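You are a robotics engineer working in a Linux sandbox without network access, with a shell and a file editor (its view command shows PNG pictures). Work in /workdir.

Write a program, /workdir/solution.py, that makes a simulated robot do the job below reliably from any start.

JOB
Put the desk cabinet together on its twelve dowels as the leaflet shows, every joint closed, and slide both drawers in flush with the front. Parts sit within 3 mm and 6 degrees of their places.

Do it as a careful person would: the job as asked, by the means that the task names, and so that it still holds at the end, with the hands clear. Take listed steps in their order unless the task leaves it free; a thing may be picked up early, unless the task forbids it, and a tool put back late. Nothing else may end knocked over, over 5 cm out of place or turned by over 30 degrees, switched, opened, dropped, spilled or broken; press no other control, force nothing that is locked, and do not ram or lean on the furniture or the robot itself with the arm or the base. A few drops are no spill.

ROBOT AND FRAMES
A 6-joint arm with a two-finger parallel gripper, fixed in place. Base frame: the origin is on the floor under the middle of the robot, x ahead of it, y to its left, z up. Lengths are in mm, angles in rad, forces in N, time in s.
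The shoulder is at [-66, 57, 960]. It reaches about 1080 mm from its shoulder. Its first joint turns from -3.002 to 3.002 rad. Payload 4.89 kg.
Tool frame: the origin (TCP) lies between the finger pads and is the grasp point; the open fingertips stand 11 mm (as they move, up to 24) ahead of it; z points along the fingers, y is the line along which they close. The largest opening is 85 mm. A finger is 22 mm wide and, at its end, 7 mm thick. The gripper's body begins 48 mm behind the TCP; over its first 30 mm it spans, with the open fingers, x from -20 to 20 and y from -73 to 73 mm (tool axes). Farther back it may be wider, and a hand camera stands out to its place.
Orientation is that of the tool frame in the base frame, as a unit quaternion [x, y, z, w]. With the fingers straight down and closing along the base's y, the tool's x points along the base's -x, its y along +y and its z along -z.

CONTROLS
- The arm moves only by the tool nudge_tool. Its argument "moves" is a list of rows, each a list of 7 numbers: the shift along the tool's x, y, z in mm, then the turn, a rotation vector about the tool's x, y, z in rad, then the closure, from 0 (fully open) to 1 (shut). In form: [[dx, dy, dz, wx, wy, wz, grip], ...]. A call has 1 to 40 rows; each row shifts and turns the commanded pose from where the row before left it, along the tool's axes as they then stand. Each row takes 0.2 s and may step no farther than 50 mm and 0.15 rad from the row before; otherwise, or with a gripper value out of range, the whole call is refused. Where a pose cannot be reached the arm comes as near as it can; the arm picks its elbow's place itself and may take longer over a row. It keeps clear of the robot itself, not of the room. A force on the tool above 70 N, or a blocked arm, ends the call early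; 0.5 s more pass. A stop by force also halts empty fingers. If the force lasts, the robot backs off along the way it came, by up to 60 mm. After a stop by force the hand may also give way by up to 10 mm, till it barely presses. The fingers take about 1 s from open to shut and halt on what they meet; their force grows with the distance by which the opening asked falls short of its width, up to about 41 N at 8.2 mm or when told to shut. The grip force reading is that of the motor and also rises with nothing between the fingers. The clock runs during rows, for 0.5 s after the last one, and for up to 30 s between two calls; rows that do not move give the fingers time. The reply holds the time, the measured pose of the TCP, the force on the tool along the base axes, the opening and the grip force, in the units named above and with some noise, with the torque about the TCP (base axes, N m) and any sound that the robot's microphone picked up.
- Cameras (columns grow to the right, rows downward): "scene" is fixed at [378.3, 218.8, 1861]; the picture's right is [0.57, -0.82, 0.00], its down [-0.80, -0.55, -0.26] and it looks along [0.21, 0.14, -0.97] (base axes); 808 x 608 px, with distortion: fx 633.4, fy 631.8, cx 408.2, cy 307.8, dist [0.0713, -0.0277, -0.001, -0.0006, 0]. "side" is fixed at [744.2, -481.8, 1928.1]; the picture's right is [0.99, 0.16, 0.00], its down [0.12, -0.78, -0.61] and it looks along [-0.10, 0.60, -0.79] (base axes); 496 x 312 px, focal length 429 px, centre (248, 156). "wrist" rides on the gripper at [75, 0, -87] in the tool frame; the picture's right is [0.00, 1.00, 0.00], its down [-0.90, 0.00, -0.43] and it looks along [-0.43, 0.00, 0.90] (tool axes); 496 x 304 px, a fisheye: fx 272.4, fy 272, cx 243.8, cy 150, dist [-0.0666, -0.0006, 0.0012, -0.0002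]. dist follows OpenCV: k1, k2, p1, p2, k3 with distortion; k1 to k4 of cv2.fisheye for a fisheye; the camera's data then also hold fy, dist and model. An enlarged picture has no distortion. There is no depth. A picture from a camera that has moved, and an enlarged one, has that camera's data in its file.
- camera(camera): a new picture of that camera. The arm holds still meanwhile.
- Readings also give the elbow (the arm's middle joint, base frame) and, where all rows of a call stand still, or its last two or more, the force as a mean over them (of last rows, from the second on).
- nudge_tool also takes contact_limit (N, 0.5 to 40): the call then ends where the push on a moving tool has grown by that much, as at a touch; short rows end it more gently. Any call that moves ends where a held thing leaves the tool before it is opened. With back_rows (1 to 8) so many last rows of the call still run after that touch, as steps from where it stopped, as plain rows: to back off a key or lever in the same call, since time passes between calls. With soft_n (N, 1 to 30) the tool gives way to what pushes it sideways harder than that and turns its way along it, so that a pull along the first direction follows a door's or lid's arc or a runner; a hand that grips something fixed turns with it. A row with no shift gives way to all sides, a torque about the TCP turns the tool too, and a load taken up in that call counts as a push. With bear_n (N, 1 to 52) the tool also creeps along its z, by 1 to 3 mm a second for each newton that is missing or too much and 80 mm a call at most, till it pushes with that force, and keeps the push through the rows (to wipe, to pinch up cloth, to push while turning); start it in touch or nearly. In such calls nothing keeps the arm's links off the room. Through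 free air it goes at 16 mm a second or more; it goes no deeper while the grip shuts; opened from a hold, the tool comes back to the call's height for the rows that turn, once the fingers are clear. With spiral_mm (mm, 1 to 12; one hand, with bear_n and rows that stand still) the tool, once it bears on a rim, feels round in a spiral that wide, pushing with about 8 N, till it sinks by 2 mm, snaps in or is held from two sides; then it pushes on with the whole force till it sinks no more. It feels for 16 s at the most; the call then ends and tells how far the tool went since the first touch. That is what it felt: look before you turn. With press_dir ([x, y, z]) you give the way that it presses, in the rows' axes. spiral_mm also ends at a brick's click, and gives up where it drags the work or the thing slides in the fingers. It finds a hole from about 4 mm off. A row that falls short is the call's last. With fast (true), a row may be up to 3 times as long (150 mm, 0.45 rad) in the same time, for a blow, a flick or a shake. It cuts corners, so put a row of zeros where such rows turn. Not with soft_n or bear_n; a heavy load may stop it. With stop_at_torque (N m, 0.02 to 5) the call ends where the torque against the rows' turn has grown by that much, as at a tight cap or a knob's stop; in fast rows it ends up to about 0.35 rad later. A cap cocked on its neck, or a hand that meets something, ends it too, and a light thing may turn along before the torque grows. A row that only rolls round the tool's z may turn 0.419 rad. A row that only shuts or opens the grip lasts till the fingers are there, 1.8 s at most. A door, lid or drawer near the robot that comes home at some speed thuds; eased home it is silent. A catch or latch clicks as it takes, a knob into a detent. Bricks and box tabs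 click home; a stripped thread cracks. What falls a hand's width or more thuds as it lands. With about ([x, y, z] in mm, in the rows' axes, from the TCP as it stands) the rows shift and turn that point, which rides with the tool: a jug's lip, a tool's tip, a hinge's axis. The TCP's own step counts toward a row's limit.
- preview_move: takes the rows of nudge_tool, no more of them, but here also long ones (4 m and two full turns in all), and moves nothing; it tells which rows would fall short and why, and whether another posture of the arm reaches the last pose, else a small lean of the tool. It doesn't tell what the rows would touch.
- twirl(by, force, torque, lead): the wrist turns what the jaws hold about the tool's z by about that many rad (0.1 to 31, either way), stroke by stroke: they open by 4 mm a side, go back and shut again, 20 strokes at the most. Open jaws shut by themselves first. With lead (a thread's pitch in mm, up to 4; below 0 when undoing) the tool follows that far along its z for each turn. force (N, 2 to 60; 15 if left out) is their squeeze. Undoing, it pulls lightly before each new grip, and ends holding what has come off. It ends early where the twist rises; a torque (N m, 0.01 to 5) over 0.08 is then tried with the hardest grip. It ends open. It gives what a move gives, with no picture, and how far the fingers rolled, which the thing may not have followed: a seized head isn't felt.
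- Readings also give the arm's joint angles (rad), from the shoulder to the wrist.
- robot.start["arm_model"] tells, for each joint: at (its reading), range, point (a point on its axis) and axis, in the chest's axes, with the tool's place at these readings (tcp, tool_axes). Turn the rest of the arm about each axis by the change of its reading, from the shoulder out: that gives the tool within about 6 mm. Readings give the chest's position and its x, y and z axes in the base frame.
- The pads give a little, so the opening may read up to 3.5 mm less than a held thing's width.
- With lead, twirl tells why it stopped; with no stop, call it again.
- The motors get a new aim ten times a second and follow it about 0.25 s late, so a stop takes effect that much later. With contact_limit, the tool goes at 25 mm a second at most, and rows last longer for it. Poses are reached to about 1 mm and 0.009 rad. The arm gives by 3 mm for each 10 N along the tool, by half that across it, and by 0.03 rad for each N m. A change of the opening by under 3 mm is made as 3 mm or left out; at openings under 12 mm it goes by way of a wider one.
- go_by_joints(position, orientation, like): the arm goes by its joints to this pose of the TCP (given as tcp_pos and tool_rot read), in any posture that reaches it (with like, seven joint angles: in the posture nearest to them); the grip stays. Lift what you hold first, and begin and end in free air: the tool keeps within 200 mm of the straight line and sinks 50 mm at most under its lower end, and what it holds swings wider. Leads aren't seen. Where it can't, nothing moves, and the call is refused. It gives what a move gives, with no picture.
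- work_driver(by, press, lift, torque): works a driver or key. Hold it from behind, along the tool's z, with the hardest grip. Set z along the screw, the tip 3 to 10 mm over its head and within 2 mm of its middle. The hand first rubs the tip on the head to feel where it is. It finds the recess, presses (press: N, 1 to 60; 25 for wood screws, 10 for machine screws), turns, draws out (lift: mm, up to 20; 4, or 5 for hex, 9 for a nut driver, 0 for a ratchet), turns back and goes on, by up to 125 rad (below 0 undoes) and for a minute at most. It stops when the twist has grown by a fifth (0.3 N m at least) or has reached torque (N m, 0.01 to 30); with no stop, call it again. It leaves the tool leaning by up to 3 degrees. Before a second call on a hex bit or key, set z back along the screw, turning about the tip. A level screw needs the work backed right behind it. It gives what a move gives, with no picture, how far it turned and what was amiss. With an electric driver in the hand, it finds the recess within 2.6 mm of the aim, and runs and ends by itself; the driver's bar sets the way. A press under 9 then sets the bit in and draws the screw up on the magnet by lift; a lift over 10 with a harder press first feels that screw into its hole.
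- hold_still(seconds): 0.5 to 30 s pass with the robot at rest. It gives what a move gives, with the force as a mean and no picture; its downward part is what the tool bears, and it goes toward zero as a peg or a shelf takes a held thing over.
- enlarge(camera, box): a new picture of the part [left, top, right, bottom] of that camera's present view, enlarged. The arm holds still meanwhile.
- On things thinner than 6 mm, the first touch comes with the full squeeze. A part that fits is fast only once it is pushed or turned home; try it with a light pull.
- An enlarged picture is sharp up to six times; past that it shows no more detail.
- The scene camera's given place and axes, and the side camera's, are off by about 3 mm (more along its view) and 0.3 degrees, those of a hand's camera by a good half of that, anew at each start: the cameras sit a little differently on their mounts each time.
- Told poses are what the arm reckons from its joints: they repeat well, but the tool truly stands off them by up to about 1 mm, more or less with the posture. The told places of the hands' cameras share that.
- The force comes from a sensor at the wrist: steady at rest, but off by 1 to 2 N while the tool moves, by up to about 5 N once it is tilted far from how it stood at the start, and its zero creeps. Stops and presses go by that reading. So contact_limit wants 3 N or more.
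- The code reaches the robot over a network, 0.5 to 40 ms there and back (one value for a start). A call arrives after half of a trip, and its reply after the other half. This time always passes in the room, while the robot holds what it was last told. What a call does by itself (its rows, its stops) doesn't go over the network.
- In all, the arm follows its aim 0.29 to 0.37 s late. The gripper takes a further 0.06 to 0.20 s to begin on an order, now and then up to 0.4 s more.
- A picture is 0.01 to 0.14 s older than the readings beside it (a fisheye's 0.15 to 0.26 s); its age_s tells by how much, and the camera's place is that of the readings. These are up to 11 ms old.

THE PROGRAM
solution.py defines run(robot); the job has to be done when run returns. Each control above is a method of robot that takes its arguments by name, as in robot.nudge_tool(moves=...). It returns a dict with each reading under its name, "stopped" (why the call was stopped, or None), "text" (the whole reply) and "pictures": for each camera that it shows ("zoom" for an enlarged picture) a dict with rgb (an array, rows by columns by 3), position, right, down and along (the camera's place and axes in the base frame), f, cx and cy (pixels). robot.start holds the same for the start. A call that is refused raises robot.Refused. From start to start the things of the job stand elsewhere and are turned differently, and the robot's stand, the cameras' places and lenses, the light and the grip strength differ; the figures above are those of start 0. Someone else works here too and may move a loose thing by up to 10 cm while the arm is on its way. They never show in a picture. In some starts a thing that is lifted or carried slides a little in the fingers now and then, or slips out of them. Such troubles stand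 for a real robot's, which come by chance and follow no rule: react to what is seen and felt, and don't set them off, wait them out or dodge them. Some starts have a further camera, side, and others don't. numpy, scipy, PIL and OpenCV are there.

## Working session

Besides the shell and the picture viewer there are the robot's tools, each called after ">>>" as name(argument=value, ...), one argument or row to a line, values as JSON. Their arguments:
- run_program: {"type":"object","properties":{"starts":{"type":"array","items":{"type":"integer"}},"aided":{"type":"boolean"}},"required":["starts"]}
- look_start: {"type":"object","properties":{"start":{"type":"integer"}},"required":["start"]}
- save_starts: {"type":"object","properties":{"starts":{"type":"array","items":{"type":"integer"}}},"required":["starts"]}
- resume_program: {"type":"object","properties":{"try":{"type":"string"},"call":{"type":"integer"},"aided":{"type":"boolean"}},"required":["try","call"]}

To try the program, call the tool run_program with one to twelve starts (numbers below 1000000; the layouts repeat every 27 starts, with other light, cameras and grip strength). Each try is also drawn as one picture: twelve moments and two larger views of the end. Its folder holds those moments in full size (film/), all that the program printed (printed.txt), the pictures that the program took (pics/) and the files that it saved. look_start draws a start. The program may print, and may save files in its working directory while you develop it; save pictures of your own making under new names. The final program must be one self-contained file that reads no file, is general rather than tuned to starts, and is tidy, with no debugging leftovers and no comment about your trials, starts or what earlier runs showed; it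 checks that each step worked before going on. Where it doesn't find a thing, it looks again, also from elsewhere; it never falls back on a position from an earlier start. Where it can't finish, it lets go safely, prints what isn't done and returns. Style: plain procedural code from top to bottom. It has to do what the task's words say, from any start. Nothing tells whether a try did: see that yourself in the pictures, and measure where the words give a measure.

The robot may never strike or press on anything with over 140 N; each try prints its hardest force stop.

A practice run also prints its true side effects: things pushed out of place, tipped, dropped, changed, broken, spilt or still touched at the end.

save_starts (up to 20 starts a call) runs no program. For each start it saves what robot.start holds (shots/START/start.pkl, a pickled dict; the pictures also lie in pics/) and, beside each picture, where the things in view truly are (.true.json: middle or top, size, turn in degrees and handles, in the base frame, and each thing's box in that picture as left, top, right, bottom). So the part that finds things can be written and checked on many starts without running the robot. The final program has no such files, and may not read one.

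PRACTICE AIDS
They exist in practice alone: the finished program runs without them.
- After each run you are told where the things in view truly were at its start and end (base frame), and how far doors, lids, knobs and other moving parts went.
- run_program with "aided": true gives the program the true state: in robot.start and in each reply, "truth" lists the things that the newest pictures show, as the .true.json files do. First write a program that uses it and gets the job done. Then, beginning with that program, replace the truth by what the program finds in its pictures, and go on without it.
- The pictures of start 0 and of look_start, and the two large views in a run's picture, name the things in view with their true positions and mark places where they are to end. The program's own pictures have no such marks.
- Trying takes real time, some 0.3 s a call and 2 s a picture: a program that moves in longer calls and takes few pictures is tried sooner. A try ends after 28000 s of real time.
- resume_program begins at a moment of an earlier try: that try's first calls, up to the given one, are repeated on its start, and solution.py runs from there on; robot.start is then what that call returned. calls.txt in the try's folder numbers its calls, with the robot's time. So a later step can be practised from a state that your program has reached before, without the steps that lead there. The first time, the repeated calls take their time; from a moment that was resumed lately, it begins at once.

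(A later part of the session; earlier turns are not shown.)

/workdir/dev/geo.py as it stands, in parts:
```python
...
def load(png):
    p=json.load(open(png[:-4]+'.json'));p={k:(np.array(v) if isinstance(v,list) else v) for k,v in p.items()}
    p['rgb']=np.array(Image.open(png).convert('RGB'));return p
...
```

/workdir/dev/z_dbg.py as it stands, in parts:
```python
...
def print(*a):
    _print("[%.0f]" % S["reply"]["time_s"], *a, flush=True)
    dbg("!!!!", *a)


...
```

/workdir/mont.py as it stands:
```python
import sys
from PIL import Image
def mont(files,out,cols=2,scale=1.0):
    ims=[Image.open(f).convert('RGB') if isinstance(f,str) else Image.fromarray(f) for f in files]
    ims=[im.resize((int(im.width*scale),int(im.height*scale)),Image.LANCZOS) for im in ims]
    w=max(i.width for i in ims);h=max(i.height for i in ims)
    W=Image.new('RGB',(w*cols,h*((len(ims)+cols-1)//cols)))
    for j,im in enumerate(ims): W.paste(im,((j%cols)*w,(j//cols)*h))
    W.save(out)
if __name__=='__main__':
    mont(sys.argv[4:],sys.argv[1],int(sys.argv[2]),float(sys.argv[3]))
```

>>> run_program(
  starts=[3002,3020,2998,2999,3000,3001,3004,3005,3006,3007],
)

```text
start 3002: the program ran to its end; ended at 1205 s after 632 calls; force stops 0; side effects: none; picture: runs/061_start3002/film.png
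truly, at the start (base frame, mm): cabinet base middle [744.0, 427.0, 750.0], turned 135.0 degrees; beech dowel middle [413.0, 524.0, 762.0], turned -47.0 degrees; beech dowel middle [440.0, 495.0, 762.0], turned -47.0 degrees; beech dowel middle [467.0, 466.0, 762.0], turned -47.0 degrees; beech dowel middle [494.0, 436.0, 762.0], turned -47.0 degrees; beech dowel middle [442.0, 552.0, 762.0], turned -47.0 degrees; beech dowel middle [470.0, 522.0, 762.0], turned -47.0 degrees; beech dowel middle [497.0, 493.0, 762.0], turned -47.0 degrees; beech dowel middle [524.0, 463.0, 762.0], turned -47.0 degrees; beech dowel middle [472.0, 579.0, 762.0], turned -47.0 degrees; beech dowel middle [499.0, 549.0, 762.0], turned -47.0 degrees; beech dowel middle [526.0, 520.0, 762.0], turned -47.0 degrees; beech dowel middle [553.0, 490.0, 762.0], turned -47.0 degrees; cabinet upright middle [931.0, -66.0, 770.0], turned -126.0 degrees; cabinet upright middle [834.0, 236.0, 770.0], turned 126.0 degrees; cabinet upright middle [831.0, 132.0, 770.0], turned -40.0 degrees
truly, at the end (base frame, mm): cabinet base middle [656.0, 322.0, 750.0], turned 136.0 degrees; cabinet upright middle [577.0, 397.0, 791.0], turned -44.0 degrees; cabinet upright middle [734.0, 248.0, 791.0], turned 137.0 degrees; cabinet upright middle [656.0, 321.0, 791.0], turned -44.0 degrees; thin back panel middle [659.0, 246.0, 786.0], turned -44.0 degrees; yellow drawer middle [708.0, 298.0, 790.0], turned 136.0 degrees; thin back panel middle [578.0, 320.0, 786.0], turned -43.0 degrees; teal drawer middle [630.0, 372.0, 790.0], turned 137.0 degrees; cabinet top middle [656.0, 322.0, 843.0], turned 136.0 degrees
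drawer: the yellow drawer was not gripped, the fingers closed to 0.0 mm
drawer: the yellow drawer slipped in the fingers
The cabinet is together and both drawers are in.

start 3020: the program ran to its end; ended at 1142 s after 659 calls; force stops 0; side effects: none; picture: runs/061_start3020/film.png
truly, at the start (base frame, mm): cabinet base middle [616.0, 368.0, 750.0], turned -28.0 degrees; beech dowel middle [327.0, 482.0, 762.0], turned -24.0 degrees; beech dowel middle [363.0, 466.0, 762.0], turned -24.0 degrees; beech dowel middle [400.0, 449.0, 762.0], turned -24.0 degrees; beech dowel middle [436.0, 433.0, 762.0], turned -24.0 degrees; beech dowel middle [343.0, 519.0, 762.0], turned -24.0 degrees; beech dowel middle [380.0, 502.0, 762.0], turned -24.0 degrees; beech dowel middle [416.0, 486.0, 762.0], turned -24.0 degrees; beech dowel middle [453.0, 469.0, 762.0], turned -24.0 degrees; beech dowel middle [360.0, 555.0, 762.0], turned -24.0 degrees; beech dowel middle [396.0, 539.0, 762.0], turned -24.0 degrees; beech dowel middle [433.0, 522.0, 762.0], turned -24.0 degrees; beech dowel middle [469.0, 506.0, 762.0], turned -24.0 degrees; cabinet upright middle [769.0, 199.0, 770.0], turned -126.0 degrees; cabinet upright middle [840.0, -20.0, 770.0], turned 43.0 degrees; cabinet upright middle [682.0, 130.0, 770.0], turned -175.0 degrees
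truly, at the end (base frame, mm): cabinet base middle [616.0, 367.0, 750.0], turned -28.0 degrees; beech dowel middle [503.0, 382.0, 765.0], turned -51.0 degrees; beech dowel middle [539.0, 453.0, 764.0], turned -28.0 degrees; beech dowel middle [597.0, 332.0, 764.0], turned -63.0 degrees; beech dowel middle [635.0, 402.0, 764.0], turned -16.0 degrees; beech dowel middle [693.0, 281.0, 764.0], turned -58.0 degrees; beech dowel middle [731.0, 351.0, 764.0], turned -62.0 degrees; beech dowel middle [502.0, 382.0, 817.0], turned -28.0 degrees; beech dowel middle [539.0, 453.0, 817.0], turned -25.0 degrees; beech dowel middle [598.0, 332.0, 817.0], turned -64.0 degrees; beech dowel middle [635.0, 402.0, 817.0], turned -58.0 degrees; beech dowel middle [693.0, 281.0, 817.0], turned -62.0 degrees; beech dowel middle [731.0, 351.0, 817.0], turned -61.0 degrees; cabinet upright middle [521.0, 417.0, 791.0], turned -27.0 degrees; cabinet upright middle [712.0, 316.0, 791.0], turned 152.0 degrees; cabinet upright middle [616.0, 367.0, 791.0], turned 152.0 degrees
The cabinet is together and both drawers are in.

start 2998: the program ran to its end; ended at 1044 s after 568 calls; force stops 0; side effects: none; picture: runs/061_start2998/film.png
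truly, at the start (base frame, mm): cabinet base middle [729.0, 466.0, 750.0], turned -43.0 degrees; beech dowel middle [389.0, 541.0, 762.0], turned -46.0 degrees; beech dowel middle [417.0, 512.0, 762.0], turned -46.0 degrees; beech dowel middle [445.0, 483.0, 762.0], turned -46.0 degrees; beech dowel middle [472.0, 455.0, 762.0], turned -46.0 degrees; beech dowel middle [418.0, 569.0, 762.0], turned -46.0 degrees; beech dowel middle [446.0, 540.0, 762.0], turned -46.0 degrees; beech dowel middle [473.0, 511.0, 762.0], turned -46.0 degrees; beech dowel middle [501.0, 482.0, 762.0], turned -46.0 degrees; beech dowel middle [447.0, 596.0, 762.0], turned -46.0 degrees; beech dowel middle [474.0, 568.0, 762.0], turned -46.0 degrees; beech dowel middle [502.0, 539.0, 762.0], turned -46.0 degrees; beech dowel middle [530.0, 510.0, 762.0], turned -46.0 degrees; cabinet upright middle [686.0, 213.0, 770.0], turned -149.0 degrees; cabinet upright middle [820.0, 155.0, 770.0], turned -51.0 degrees; cabinet upright middle [706.0, 304.0, 770.0], turned -138.0 degrees
truly, at the end (base frame, mm): cabinet base middle [728.0, 462.0, 750.0], turned -42.0 degrees; cabinet upright middle [729.0, 462.0, 791.0], turned -42.0 degrees; cabinet upright middle [809.0, 389.0, 791.0], turned -42.0 degrees; cabinet upright middle [648.0, 534.0, 791.0], turned -42.0 degrees; thin back panel middle [724.0, 539.0, 786.0], turned -42.0 degrees; yellow drawer middle [676.0, 484.0, 790.0], turned -42.0 degrees; thin back panel middle [806.0, 466.0, 786.0], turned -42.0 degrees; teal drawer middle [756.0, 412.0, 790.0], turned -42.0 degrees; cabinet top middle [729.0, 462.0, 843.0], turned 138.0 degrees
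back panel: the back panel 1 slipped in the fingers
The cabinet is together and both drawers are in.

start 2999: the program ran to its end; ended at 1142 s after 645 calls; force stops 0; side effects: none; picture: runs/061_start2999/film.png
truly, at the start (base frame, mm): cabinet base middle [704.0, 285.0, 750.0], turned 23.0 degrees; beech dowel middle [442.0, 408.0, 762.0], turned -50.0 degrees; beech dowel middle [468.0, 377.0, 762.0], turned -50.0 degrees; beech dowel middle [494.0, 346.0, 762.0], turned -50.0 degrees; beech dowel middle [520.0, 316.0, 762.0], turned -50.0 degrees; beech dowel middle [473.0, 433.0, 762.0], turned -50.0 degrees; beech dowel middle [499.0, 403.0, 762.0], turned -50.0 degrees; beech dowel middle [525.0, 372.0, 762.0], turned -50.0 degrees; beech dowel middle [550.0, 341.0, 762.0], turned -50.0 degrees; beech dowel middle [504.0, 459.0, 762.0], turned -50.0 degrees; beech dowel middle [529.0, 428.0, 762.0], turned -50.0 degrees; beech dowel middle [555.0, 398.0, 762.0], turned -50.0 degrees; beech dowel middle [581.0, 367.0, 762.0], turned -50.0 degrees; cabinet upright middle [756.0, 110.0, 770.0], turned 160.0 degrees; cabinet upright middle [851.0, 30.0, 770.0], turned 154.0 degrees; cabinet upright middle [1077.0, -98.0, 770.0], turned -45.0 degrees
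truly, at the end (base frame, mm): cabinet base middle [698.0, 282.0, 750.0], turned 24.0 degrees; cabinet upright middle [698.0, 283.0, 791.0], turned 24.0 degrees; cabinet upright middle [600.0, 238.0, 791.0], turned 25.0 degrees; cabinet upright middle [796.0, 327.0, 791.0], turned -155.0 degrees; thin back panel middle [627.0, 308.0, 786.0], turned 24.0 degrees; yellow drawer middle [657.0, 243.0, 790.0], turned 24.0 degrees; thin back panel middle [724.0, 357.0, 786.0], turned 24.0 degrees; teal drawer middle [755.0, 287.0, 790.0], turned 24.0 degrees; cabinet top middle [698.0, 283.0, 843.0], turned -156.0 degrees
The cabinet is together and both drawers are in.

start 3000: the program ran to its end; ended at 1138 s after 629 calls; force stops 0; side effects: none; picture: runs/061_start3000/film.png
truly, at the start (base frame, mm): cabinet base middle [690.0, 381.0, 750.0], turned 36.0 degrees; beech dowel middle [369.0, 532.0, 762.0], turned -24.0 degrees; beech dowel middle [405.0, 515.0, 762.0], turned -24.0 degrees; beech dowel middle [442.0, 499.0, 762.0], turned -24.0 degrees; beech dowel middle [478.0, 483.0, 762.0], turned -24.0 degrees; beech dowel middle [385.0, 568.0, 762.0], turned -24.0 degrees; beech dowel middle [421.0, 552.0, 762.0], turned -24.0 degrees; beech dowel middle [458.0, 536.0, 762.0], turned -24.0 degrees; beech dowel middle [495.0, 520.0, 762.0], turned -24.0 degrees; beech dowel middle [401.0, 605.0, 762.0], turned -24.0 degrees; beech dowel middle [437.0, 589.0, 762.0], turned -24.0 degrees; beech dowel middle [474.0, 573.0, 762.0], turned -24.0 degrees; beech dowel middle [511.0, 557.0, 762.0], turned -24.0 degrees; cabinet upright middle [805.0, 263.0, 770.0], turned -54.0 degrees; cabinet upright middle [847.0, 167.0, 770.0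], turned -63.0 degrees; cabinet upright middle [870.0, 26.0, 770.0], turned -122.0 degrees
truly, at the end (base frame, mm): cabinet base middle [689.0, 379.0, 750.0], turned 36.0 degrees; cabinet upright middle [688.0, 379.0, 791.0], turned -145.0 degrees; cabinet upright middle [601.0, 316.0, 791.0], turned -144.0 degrees; cabinet upright middle [777.0, 442.0, 791.0], turned -145.0 degrees; thin back panel middle [611.0, 394.0, 786.0], turned 36.0 degrees; yellow drawer middle [656.0, 332.0, 790.0], turned 35.0 degrees; thin back panel middle [699.0, 457.0, 786.0], turned 36.0 degrees; teal drawer middle [743.0, 395.0, 790.0], turned 36.0 degrees; cabinet top middle [689.0, 379.0, 843.0], turned -145.0 degrees
outer upright: the upright 2 slipped in the fingers
top: the top is not where it was seen
The cabinet is together and both drawers are in.

start 3001: the program ran to its end; ended at 1067 s after 577 calls; force stops 0; side effects: none; picture: runs/061_start3001/film.png
truly, at the start (base frame, mm): cabinet base middle [687.0, 461.0, 750.0], turned -63.0 degrees; beech dowel middle [278.0, 587.0, 762.0], turned -53.0 degrees; beech dowel middle [302.0, 555.0, 762.0], turned -53.0 degrees; beech dowel middle [326.0, 523.0, 762.0], turned -53.0 degrees; beech dowel middle [350.0, 491.0, 762.0], turned -53.0 degrees; beech dowel middle [310.0, 611.0, 762.0], turned -53.0 degrees; beech dowel middle [334.0, 579.0, 762.0], turned -53.0 degrees; beech dowel middle [358.0, 547.0, 762.0], turned -53.0 degrees; beech dowel middle [382.0, 515.0, 762.0], turned -53.0 degrees; beech dowel middle [343.0, 635.0, 762.0], turned -53.0 degrees; beech dowel middle [366.0, 603.0, 762.0], turned -53.0 degrees; beech dowel middle [390.0, 570.0, 762.0], turned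 -53.0 degrees; beech dowel middle [414.0, 538.0, 762.0], turned -53.0 degrees; cabinet upright middle [700.0, 112.0, 770.0], turned 65.0 degrees; cabinet upright middle [992.0, 179.0, 770.0], turned -133.0 degrees; cabinet upright middle [669.0, 279.0, 770.0], turned 54.0 degrees
truly, at the end (base frame, mm): cabinet base middle [685.0, 458.0, 750.0], turned -62.0 degrees; cabinet upright middle [685.0, 458.0, 791.0], turned 117.0 degrees; cabinet upright middle [736.0, 362.0, 791.0], turned -62.0 degrees; cabinet upright middle [635.0, 554.0, 791.0], turned 118.0 degrees; thin back panel middle [707.0, 530.0, 786.0], turned 118.0 degrees; yellow drawer middle [643.0, 497.0, 790.0], turned -63.0 degrees; thin back panel middle [761.0, 436.0, 786.0], turned 118.0 degrees; teal drawer middle [693.0, 401.0, 790.0], turned -62.0 degrees; cabinet top middle [685.0, 458.0, 843.0], turned 118.0 degrees; dowel block middle [346.0, 563.0, 749.0], turned -53.0 degrees
The cabinet is together and both drawers are in.

start 3004: the program ran to its end; ended at 1012 s after 561 calls; force stops 0; side effects: none; picture: runs/061_start3004/film.png
truly, at the start (base frame, mm): cabinet base middle [783.0, 402.0, 750.0], turned -32.0 degrees; beech dowel middle [445.0, 519.0, 762.0], turned -41.0 degrees; beech dowel middle [475.0, 493.0, 762.0], turned -41.0 degrees; beech dowel middle [506.0, 467.0, 762.0], turned -41.0 degrees; beech dowel middle [536.0, 441.0, 762.0], turned -41.0 degrees; beech dowel middle [471.0, 549.0, 762.0], turned -41.0 degrees; beech dowel middle [501.0, 523.0, 762.0], turned -41.0 degrees; beech dowel middle [532.0, 497.0, 762.0], turned -41.0 degrees; beech dowel middle [562.0, 471.0, 762.0], turned -41.0 degrees; beech dowel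 middle [497.0, 579.0, 762.0], turned -41.0 degrees; beech dowel middle [528.0, 553.0, 762.0], turned -41.0 degrees; beech dowel middle [558.0, 527.0, 762.0], turned -41.0 degrees; beech dowel middle [588.0, 501.0, 762.0], turned -41.0 degrees; cabinet upright middle [603.0, 366.0, 770.0], turned 10.0 degrees; cabinet upright middle [972.0, -79.0, 770.0], turned 51.0 degrees; cabinet upright middle [814.0, 146.0, 770.0], turned -83.0 degrees
truly, at the end (base frame, mm): cabinet base middle [769.0, 402.0, 750.0], turned -37.0 degrees; cabinet upright middle [769.0, 403.0, 791.0], turned -37.0 degrees; cabinet upright middle [855.0, 337.0, 791.0], turned 142.0 degrees; cabinet upright middle [683.0, 468.0, 791.0], turned -37.0 degrees; thin back panel middle [759.0, 479.0, 786.0], turned -37.0 degrees; yellow drawer middle [714.0, 421.0, 790.0], turned -38.0 degrees; thin back panel middle [846.0, 414.0, 786.0], turned -37.0 degrees; teal drawer middle [801.0, 354.0, 790.0], turned -37.0 degrees; cabinet top middle [768.0, 403.0, 843.0], turned -38.0 degrees
top: the top is not where it was seen
The cabinet is together and both drawers are in.

start 3005: the program ran to its end; ended at 877 s after 505 calls; force stops 0; side effects: none; picture: runs/061_start3005/film.png
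truly, at the start (base frame, mm): cabinet base middle [627.0, 264.0, 750.0], turned 38.0 degrees; beech dowel middle [355.0, 476.0, 762.0], turned -70.0 degrees; beech dowel middle [369.0, 438.0, 762.0], turned -70.0 degrees; beech dowel middle [383.0, 401.0, 762.0], turned -70.0 degrees; beech dowel middle [397.0, 363.0, 762.0], turned -70.0 degrees; beech dowel middle [393.0, 490.0, 762.0], turned -70.0 degrees; beech dowel middle [407.0, 452.0, 762.0], turned -70.0 degrees; beech dowel middle [421.0, 415.0, 762.0], turned -70.0 degrees; beech dowel middle [435.0, 377.0, 762.0], turned -70.0 degrees; beech dowel middle [430.0, 504.0, 762.0], turned -70.0 degrees; beech dowel middle [444.0, 466.0, 762.0], turned -70.0 degrees; beech dowel middle [458.0, 429.0, 762.0], turned -70.0 degrees; beech dowel middle [472.0, 391.0, 762.0], turned -70.0 degrees; cabinet upright middle [810.0, 361.0, 770.0], turned 21.0 degrees; cabinet upright middle [747.0, 141.0, 770.0], turned 48.0 degrees; cabinet upright middle [921.0, 101.0, 770.0], turned -42.0 degrees
truly, at the end (base frame, mm): cabinet base middle [627.0, 264.0, 750.0], turned 38.0 degrees; cabinet upright middle [542.0, 198.0, 791.0], turned -142.0 degrees; cabinet upright middle [627.0, 264.0, 791.0], turned 37.0 degrees; cabinet upright middle [713.0, 329.0, 791.0], turned -143.0 degrees; thin back panel middle [553.0, 273.0, 786.0], turned 38.0 degrees; yellow drawer middle [596.0, 215.0, 790.0], turned 37.0 degrees; thin back panel middle [638.0, 339.0, 786.0], turned 38.0 degrees; teal drawer middle [682.0, 282.0, 790.0], turned 37.0 degrees; cabinet top middle [627.0, 263.0, 843.0], turned -143.0 degrees
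The cabinet is together and both drawers are in.

start 3006: the program ran to its end; ended at 1222 s after 699 calls; force stops 0; side effects: none; picture: runs/061_start3006/film.png
truly, at the start (base frame, mm): cabinet base middle [648.0, 381.0, 750.0], turned 107.0 degrees; beech dowel middle [440.0, 621.0, 762.0], turned -39.0 degrees; beech dowel middle [471.0, 596.0, 762.0], turned -39.0 degrees; beech dowel middle [502.0, 571.0, 762.0], turned -39.0 degrees; beech dowel middle [533.0, 546.0, 762.0], turned -39.0 degrees; beech dowel middle [465.0, 653.0, 762.0], turned -39.0 degrees; beech dowel middle [496.0, 628.0, 762.0], turned -39.0 degrees; beech dowel middle [527.0, 603.0, 762.0], turned -39.0 degrees; beech dowel middle [558.0, 577.0, 762.0], turned -39.0 degrees; beech dowel middle [490.0, 684.0, 762.0], turned -39.0 degrees; beech dowel middle [521.0, 659.0, 762.0], turned -39.0 degrees; beech dowel middle [552.0, 634.0, 762.0], turned -39.0 degrees; beech dowel middle [584.0, 609.0, 762.0], turned -39.0 degrees; cabinet upright middle [753.0, 246.0, 770.0], turned -52.0 degrees; cabinet upright middle [769.0, 195.0, 770.0], turned -48.0 degrees; cabinet upright middle [904.0, 456.0, 770.0], turned 101.0 degrees
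truly, at the end (base frame, mm): cabinet base middle [634.0, 366.0, 750.0], turned 118.0 degrees; cabinet upright middle [685.0, 271.0, 791.0], turned -62.0 degrees; cabinet upright middle [634.0, 365.0, 791.0], turned -63.0 degrees; cabinet upright middle [583.0, 461.0, 791.0], turned 118.0 degrees; thin back panel middle [613.0, 293.0, 786.0], turned -62.0 degrees; yellow drawer middle [677.0, 327.0, 790.0], turned 118.0 degrees; thin back panel middle [558.0, 387.0, 786.0], turned 118.0 degrees; teal drawer middle [626.0, 422.0, 790.0], turned 118.0 degrees; cabinet top middle [634.0, 365.0, 843.0], turned -62.0 degrees
top: the top is not where it was seen
The cabinet is together and both drawers are in.

start 3007: the program ran to its end; ended at 1004 s after 552 calls; force stops 0; side effects: none; picture: runs/061_start3007/film.png
truly, at the start (base frame, mm): cabinet base middle [664.0, 486.0, 750.0], turned 156.0 degrees; beech dowel middle [308.0, 567.0, 762.0], turned -42.0 degrees; beech dowel middle [338.0, 540.0, 762.0], turned -42.0 degrees; beech dowel middle [367.0, 514.0, 762.0], turned -42.0 degrees; beech dowel middle [397.0, 487.0, 762.0], turned -42.0 degrees; beech dowel middle [335.0, 597.0, 762.0], turned -42.0 degrees; beech dowel middle [364.0, 570.0, 762.0], turned -42.0 degrees; beech dowel middle [394.0, 543.0, 762.0], turned -42.0 degrees; beech dowel middle [424.0, 516.0, 762.0], turned -42.0 degrees; beech dowel middle [362.0, 627.0, 762.0], turned -42.0 degrees; beech dowel middle [391.0, 600.0, 762.0], turned -42.0 degrees; beech dowel middle [421.0, 573.0, 762.0], turned -42.0 degrees; beech dowel middle [451.0, 546.0, 762.0], turned -42.0 degrees; cabinet upright middle [854.0, -10.0, 770.0], turned 44.0 degrees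; cabinet upright middle [756.0, 121.0, 770.0], turned -15.0 degrees; cabinet upright middle [523.0, 356.0, 770.0], turned -114.0 degrees
truly, at the end (base frame, mm): cabinet base middle [622.0, 427.0, 750.0], turned 177.0 degrees; cabinet upright middle [514.0, 434.0, 791.0], turned 176.0 degrees; cabinet upright middle [730.0, 421.0, 791.0], turned -3.0 degrees; cabinet upright middle [622.0, 426.0, 791.0], turned -4.0 degrees; thin back panel middle [673.0, 369.0, 786.0], turned -3.0 degrees; yellow drawer middle [677.0, 442.0, 790.0], turned 176.0 degrees; thin back panel middle [565.0, 375.0, 786.0], turned -3.0 degrees; teal drawer middle [569.0, 449.0, 790.0], turned 176.0 degrees; cabinet top middle [622.0, 427.0, 843.0], turned 176.0 degrees; dowel block middle [379.0, 557.0, 749.0], turned -42.0 degrees
outer upright: the upright 1 slipped in the fingers
The cabinet is together and both drawers are in.
```

```bash
cd /workdir; cat dev/endchk.py; python3 dev/endchk.py <<'E'
3002 656 322 136 577 397 734 248 656 321 659 246 708 298 578 320 630 372 656 322
2998 728 462 -42 729 462 809 389 648 534 724 539 676 484 806 466 756 412 729 462
2999 698 282 24 698 283 600 238 796 327 627 308 657 243 724 357 755 287 698 283
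3000 689 379 36 688 379 601 316 777 442 611 394 656 332 699 457 743 395 689 379
3001 685 458 -62 685 458 736 362 635 554 707 530 643 497 761 436 693 401 685 458
3004 769 402 -37 769 403 855 337 683 468 759 479 714 421 846 414 801 354 768 403
3005 627 264 38 542 198 627 264 713 329 553 273 596 215 638 339 682 282 627 263
3006 634 366 118 685 271 634 365 583 461 613 293 677 327 558 387 626 422 634 365
3007 622 427 177 514 434 730 421 622 426 673 369 677 442 565 375 569 449 622 427
E
python3 - <<'E'
import cv2,glob,numpy as np
from mont import mont
print(sorted(glob.glob('runs/061_start3020/film/*')))
im=cv2.imread('runs/061_start3020/film.png');print(im.shape)
E
```

```text
"""lines: start  base x y yaw | 3 uprights x y | panel x y | yellow x y | panel x y | teal x y | top x y"""
import sys,numpy as np
for l in sys.stdin:
    v=list(map(float,l.split())); s=int(v[0]); b=np.array(v[1:3]); a=np.radians(v[3]); P=np.array(v[4:]).reshape(-1,2)
    R=lambda a: np.array([[np.cos(a),-np.sin(a)],[np.sin(a),np.cos(a)]])
    Q=(P-b)@R(a)
    want=np.array([[np.round(q[0]/108)*108,0] for q in Q[:3]]+[[np.sign(Q[3][0])*54,54.9],[-54,-18.4],[np.sign(Q[5][0])*54,54.9],[54,-18.4],[0,0]])
    E=Q-want; n=np.linalg.norm(E,axis=1)
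    print(s,"uprights %.1f panels %.1f top %.1f"%(n[:3].max(),max(n[3],n[5]),n[7]),"yellow",E[4].round(1),"teal",E[6].round(1))
3002 uprights 1.3 panels 2.5 top 0.0 yellow [-0.1 -0.5] teal [-0.6  0.5]
2998 uprights 1.0 panels 1.3 top 1.0 yellow [ 0.6 -0. ] teal [ 0.3 -0. ]
2999 uprights 1.3 panels 3.1 top 1.0 yellow [ 0.7 -0.6] teal [ 0.1 -0.2]
3000 uprights 1.0 panels 3.1 top 0.0 yellow [-0.3 -0.2] teal [-0.9 -0.4]
3001 uprights 1.0 panels 2.2 top 0.0 yellow [-0.2 -0.4] teal [ 0.1 -1.3]
3004 uprights 1.0 panels 1.1 top 1.4 yellow [-1.4  0.5] teal [ 0.4 -0.7]
3005 uprights 1.7 panels 2.7 top 1.0 yellow [-0.6 -1.1] teal [ 0.4 -1.3]
3006 uprights 1.0 panels 2.4 top 1.0 yellow [-0.6 -1.3] teal [-0.8 -0.8]
3007 uprights 1.4 panels 0.4 top 0.0 yellow [-0.1  0.5] teal [ 0.1 -0.8]
['runs/061_start3020/film/00_0s.png', 'runs/061_start3020/film/01_40s.png', 'runs/061_start3020/film/02_79s.png', 'runs/061_start3020/film/03_130s.png', 'runs/061_start3020/film/04_185s.png', 'runs/061_start3020/film/05_268s.png', 'runs/061_start3020/film/06_375s.png', 'runs/061_start3020/film/07_519s.png', 'runs/061_start3020/film/08_685s.png', 'runs/061_start3020/film/09_843s.png', 'runs/061_start3020/film/10_990s.png', 'runs/061_start3020/film/11_1142s.png']
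(1000, 1280, 3)
```

View /workdir/runs/061_start3020/film.png

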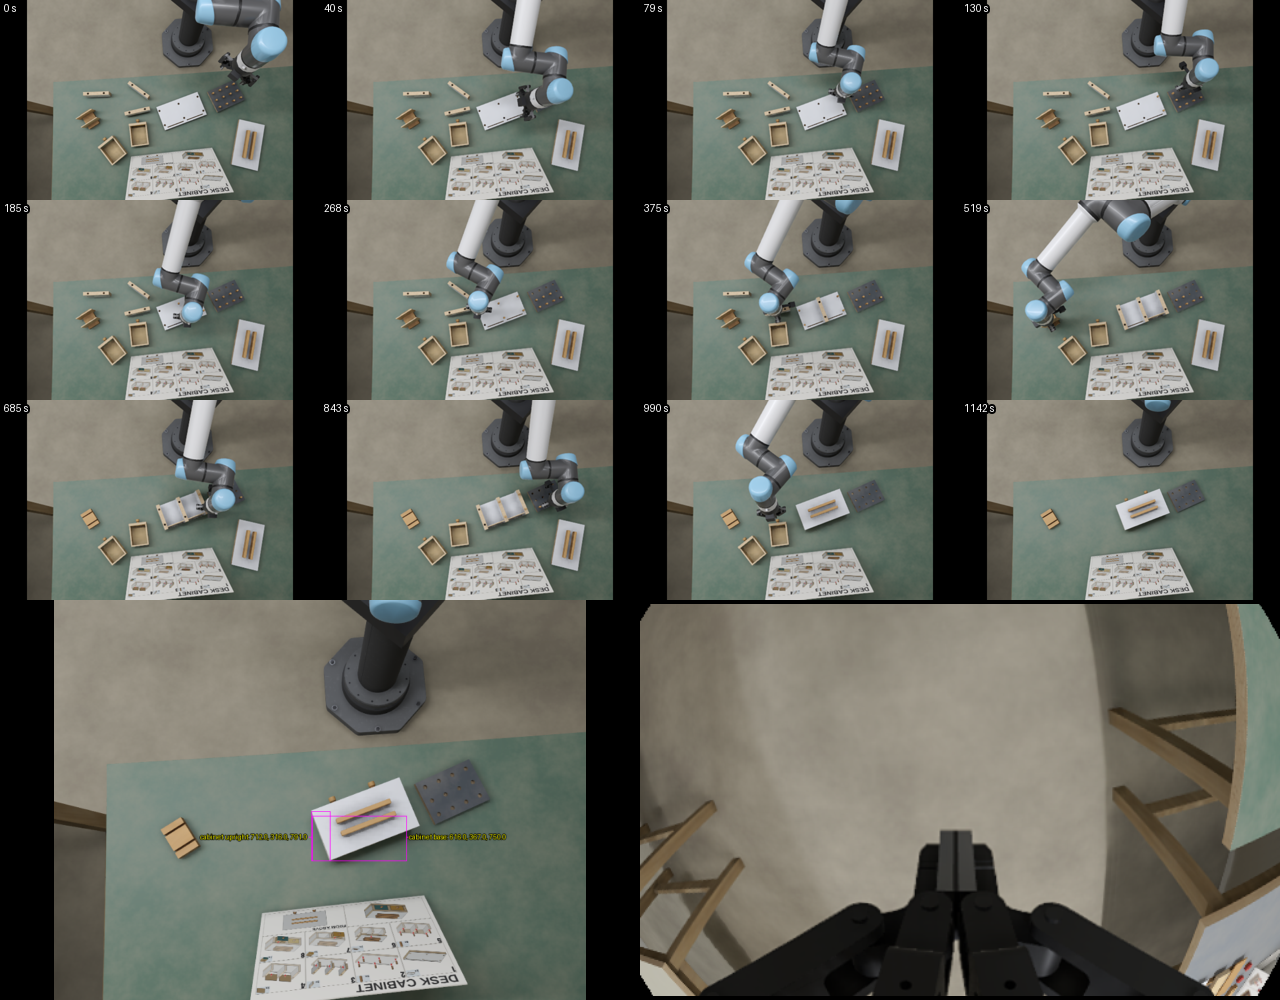

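```bash
cd /workdir && cat > /tmp/d061.txt <<'E'
3002 656 322 136 577 397 734 248 656 321 659 246 708 298 578 320 630 372 656 322
2998 728 462 -42 729 462 809 389 648 534 724 539 676 484 806 466 756 412 729 462
2999 698 282 24 698 283 600 238 796 327 627 308 657 243 724 357 755 287 698 283
3000 689 379 36 688 379 601 316 777 442 611 394 656 332 699 457 743 395 689 379
3001 685 458 -62 685 458 736 362 635 554 707 530 643 497 761 436 693 401 685 458
3004 769 402 -37 769 403 855 337 683 468 759 479 714 421 846 414 801 354 768 403
3005 627 264 38 542 198 627 264 713 329 553 273 596 215 638 339 682 282 627 263
3006 634 366 118 685 271 634 365 583 461 613 293 677 327 558 387 626 422 634 365
3007 622 427 177 514 434 730 421 622 426 673 369 677 442 565 375 569 449 622 427
E
python3 - <<'E'
import numpy as np
R=lambda a: np.array([[np.cos(a),-np.sin(a)],[np.sin(a),np.cos(a)]])
for l in open('/tmp/d061.txt'):
    v=list(map(float,l.split())); b=np.array(v[1:3]); a=np.radians(v[3]); P=np.array(v[4:]).reshape(-1,2)
    c=(2*b+P[:3].sum(0)+P[7])/6
    Q=(P-c)@R(a); U=Q[:3]; a+=0.7*(U[:,0]*U[:,1]).sum()/(U[:,0]**2).sum()
    Q=(P-c)@R(a)
    print(int(v[0]),[(Q[i]-[np.sign(Q[i][0])*54,54.9]).round(1) for i in (3,5)])
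E
grep -h "TRUE thin" runs/*/printed.txt | cut -d' ' -f2- | head -60
```

```text
3002 [array([-0.8, -2.1]), array([0.9, 0.3])]
2998 [array([-1. , -0.6]), array([0.8, 0.1])]
2999 [array([-0.2, -2.4]), array([0.3, 2.3])]
3000 [array([-0.4,  2.7]), array([-0.2,  2.5])]
3001 [array([ 0.5, -2. ]), array([0.9, 1.9])]
3004 [array([-0.1,  0.1]), array([0.5, 0.9])]
3005 [array([ 1. , -2.2]), array([ 0.6, -1.8])]
3006 [array([-0.2, -2.1]), array([0.7, 2. ])]
3007 [array([-0.3,  0.1]), array([-0.1,  0.3])]
TRUE thin back panel (-54 57 46 y0 t4)
TRUE thin back panel (-53 55 46 y-0 t0)
TRUE thin back panel (-54 53 46 y-1 t4) (498 13 34 y0 t0)
TRUE thin back panel (-53 57 46 y-0 t4) (54 58 46 y-0 t4)
TRUE thin back panel (217 -169 50 y85 t90) (237 -115 40 y-5 t6)
TRUE thin back panel (-54 55 46 y-0 t0) (251 -45 7 y-79 t90)
TRUE thin back panel (-54 53 46 y1 t3) (53 57 46 y1 t4)
```

```bash
cd /workdir && for s in 3000 3004 3006; do echo $s; ls runs/061_start$s/pics | grep scene.png | tr '\n' ' '; echo; done; python3 - <<'E'
import cv2,glob,numpy as np
from mont import mont
ims=[]
for s in (3000,3004,3006):
    f=sorted(glob.glob('runs/061_start%d/film/*'%s))
    for p in (f[0],f[7],f[8],f[9]):
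        im=cv2.imread(p)[...,::-1].copy(); cv2.putText(im,p[9:],(5,30),0,0.9,(255,255,0),2); ims.append(im)
mont(ims,'pics/a.png',4,0.5)
E
```

```text
3000
000_scene.png 005_scene.png 248_scene.png 545_scene.png 632_scene.png 
3004
000_scene.png 005_scene.png 201_scene.png 457_scene.png 550_scene.png 
3006
000_scene.png 005_scene.png 288_scene.png 588_scene.png 704_scene.png 
```

View /workdir/pics/a.png

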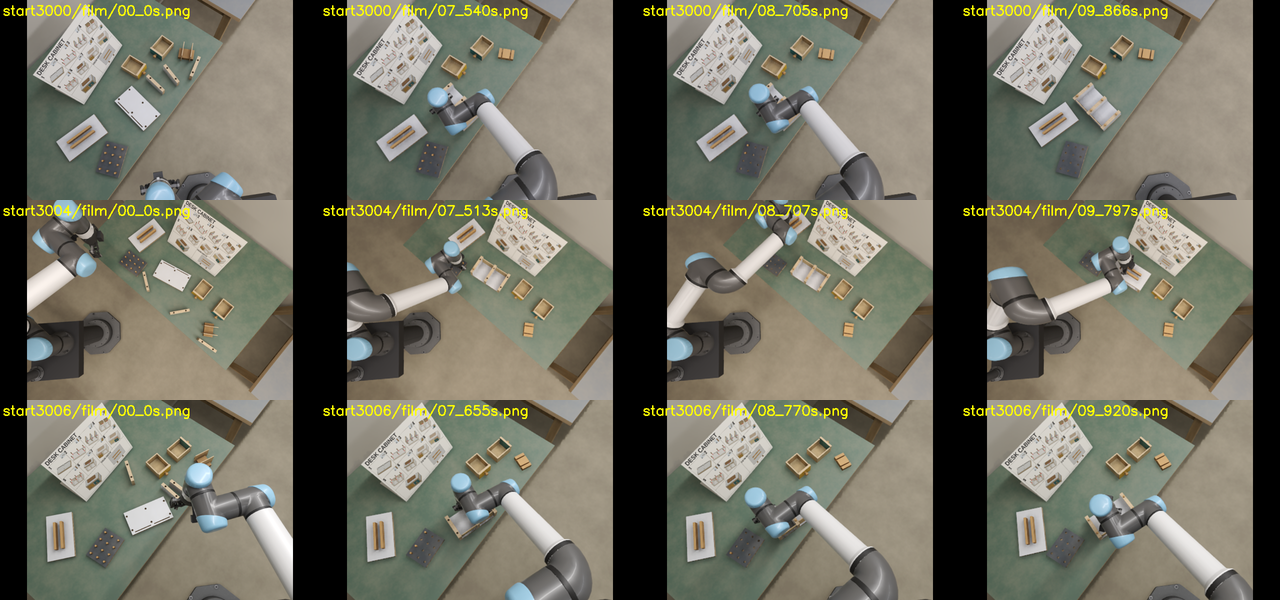

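```bash
cd /workdir && grep -l "top is not where" runs/*/printed.txt | tr '\n' ' '; echo; python3 - <<'E'
import json,glob,cv2
from mont import mont
ims=[]
for s,k in ((3000,545),(3004,457),(3006,588)):
    fs=[f for f in sorted(glob.glob('runs/061_start%d/pics/*_zoom.json'%s)) if k-18<int(f.split('/')[-1][:3])<k]
    print(s,[(f.split('/')[-1][:3],[round(v) for v in json.load(open(f))["position"]]) for f in fs])
    sc=sorted(glob.glob('runs/061_start%d/pics/*_scene.png'%s))
    a,b=cv2.imread(sc[2]),cv2.imread(sc[3])
    ims+= [cv2.addWeighted(a,.5,b,.5,0)[...,::-1].copy()]
mont(ims,'pics/a.png',3,0.65)
E
```

```text
runs/023_start0/printed.txt runs/048_start24/printed.txt runs/058_start2004/printed.txt runs/061_start3000/printed.txt runs/061_start3004/printed.txt runs/061_start3006/printed.txt 
3000 [('529', [502, 355, 1001]), ('531', [675, 274, 1002]), ('533', [588, 417, 1002]), ('535', [765, 336, 1002]), ('537', [676, 478, 1001]), ('539', [615, 625, 928])]
3004 [('440', [580, 496, 1002]), ('442', [752, 296, 1003]), ('444', [671, 442, 1003]), ('446', [826, 233, 1002]), ('448', [761, 388, 1002]), ('451', [563, 661, 928])]
3006 [('572', [590, 355, 1002]), ('574', [480, 481, 1003]), ('582', [429, 827, 849])]
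```

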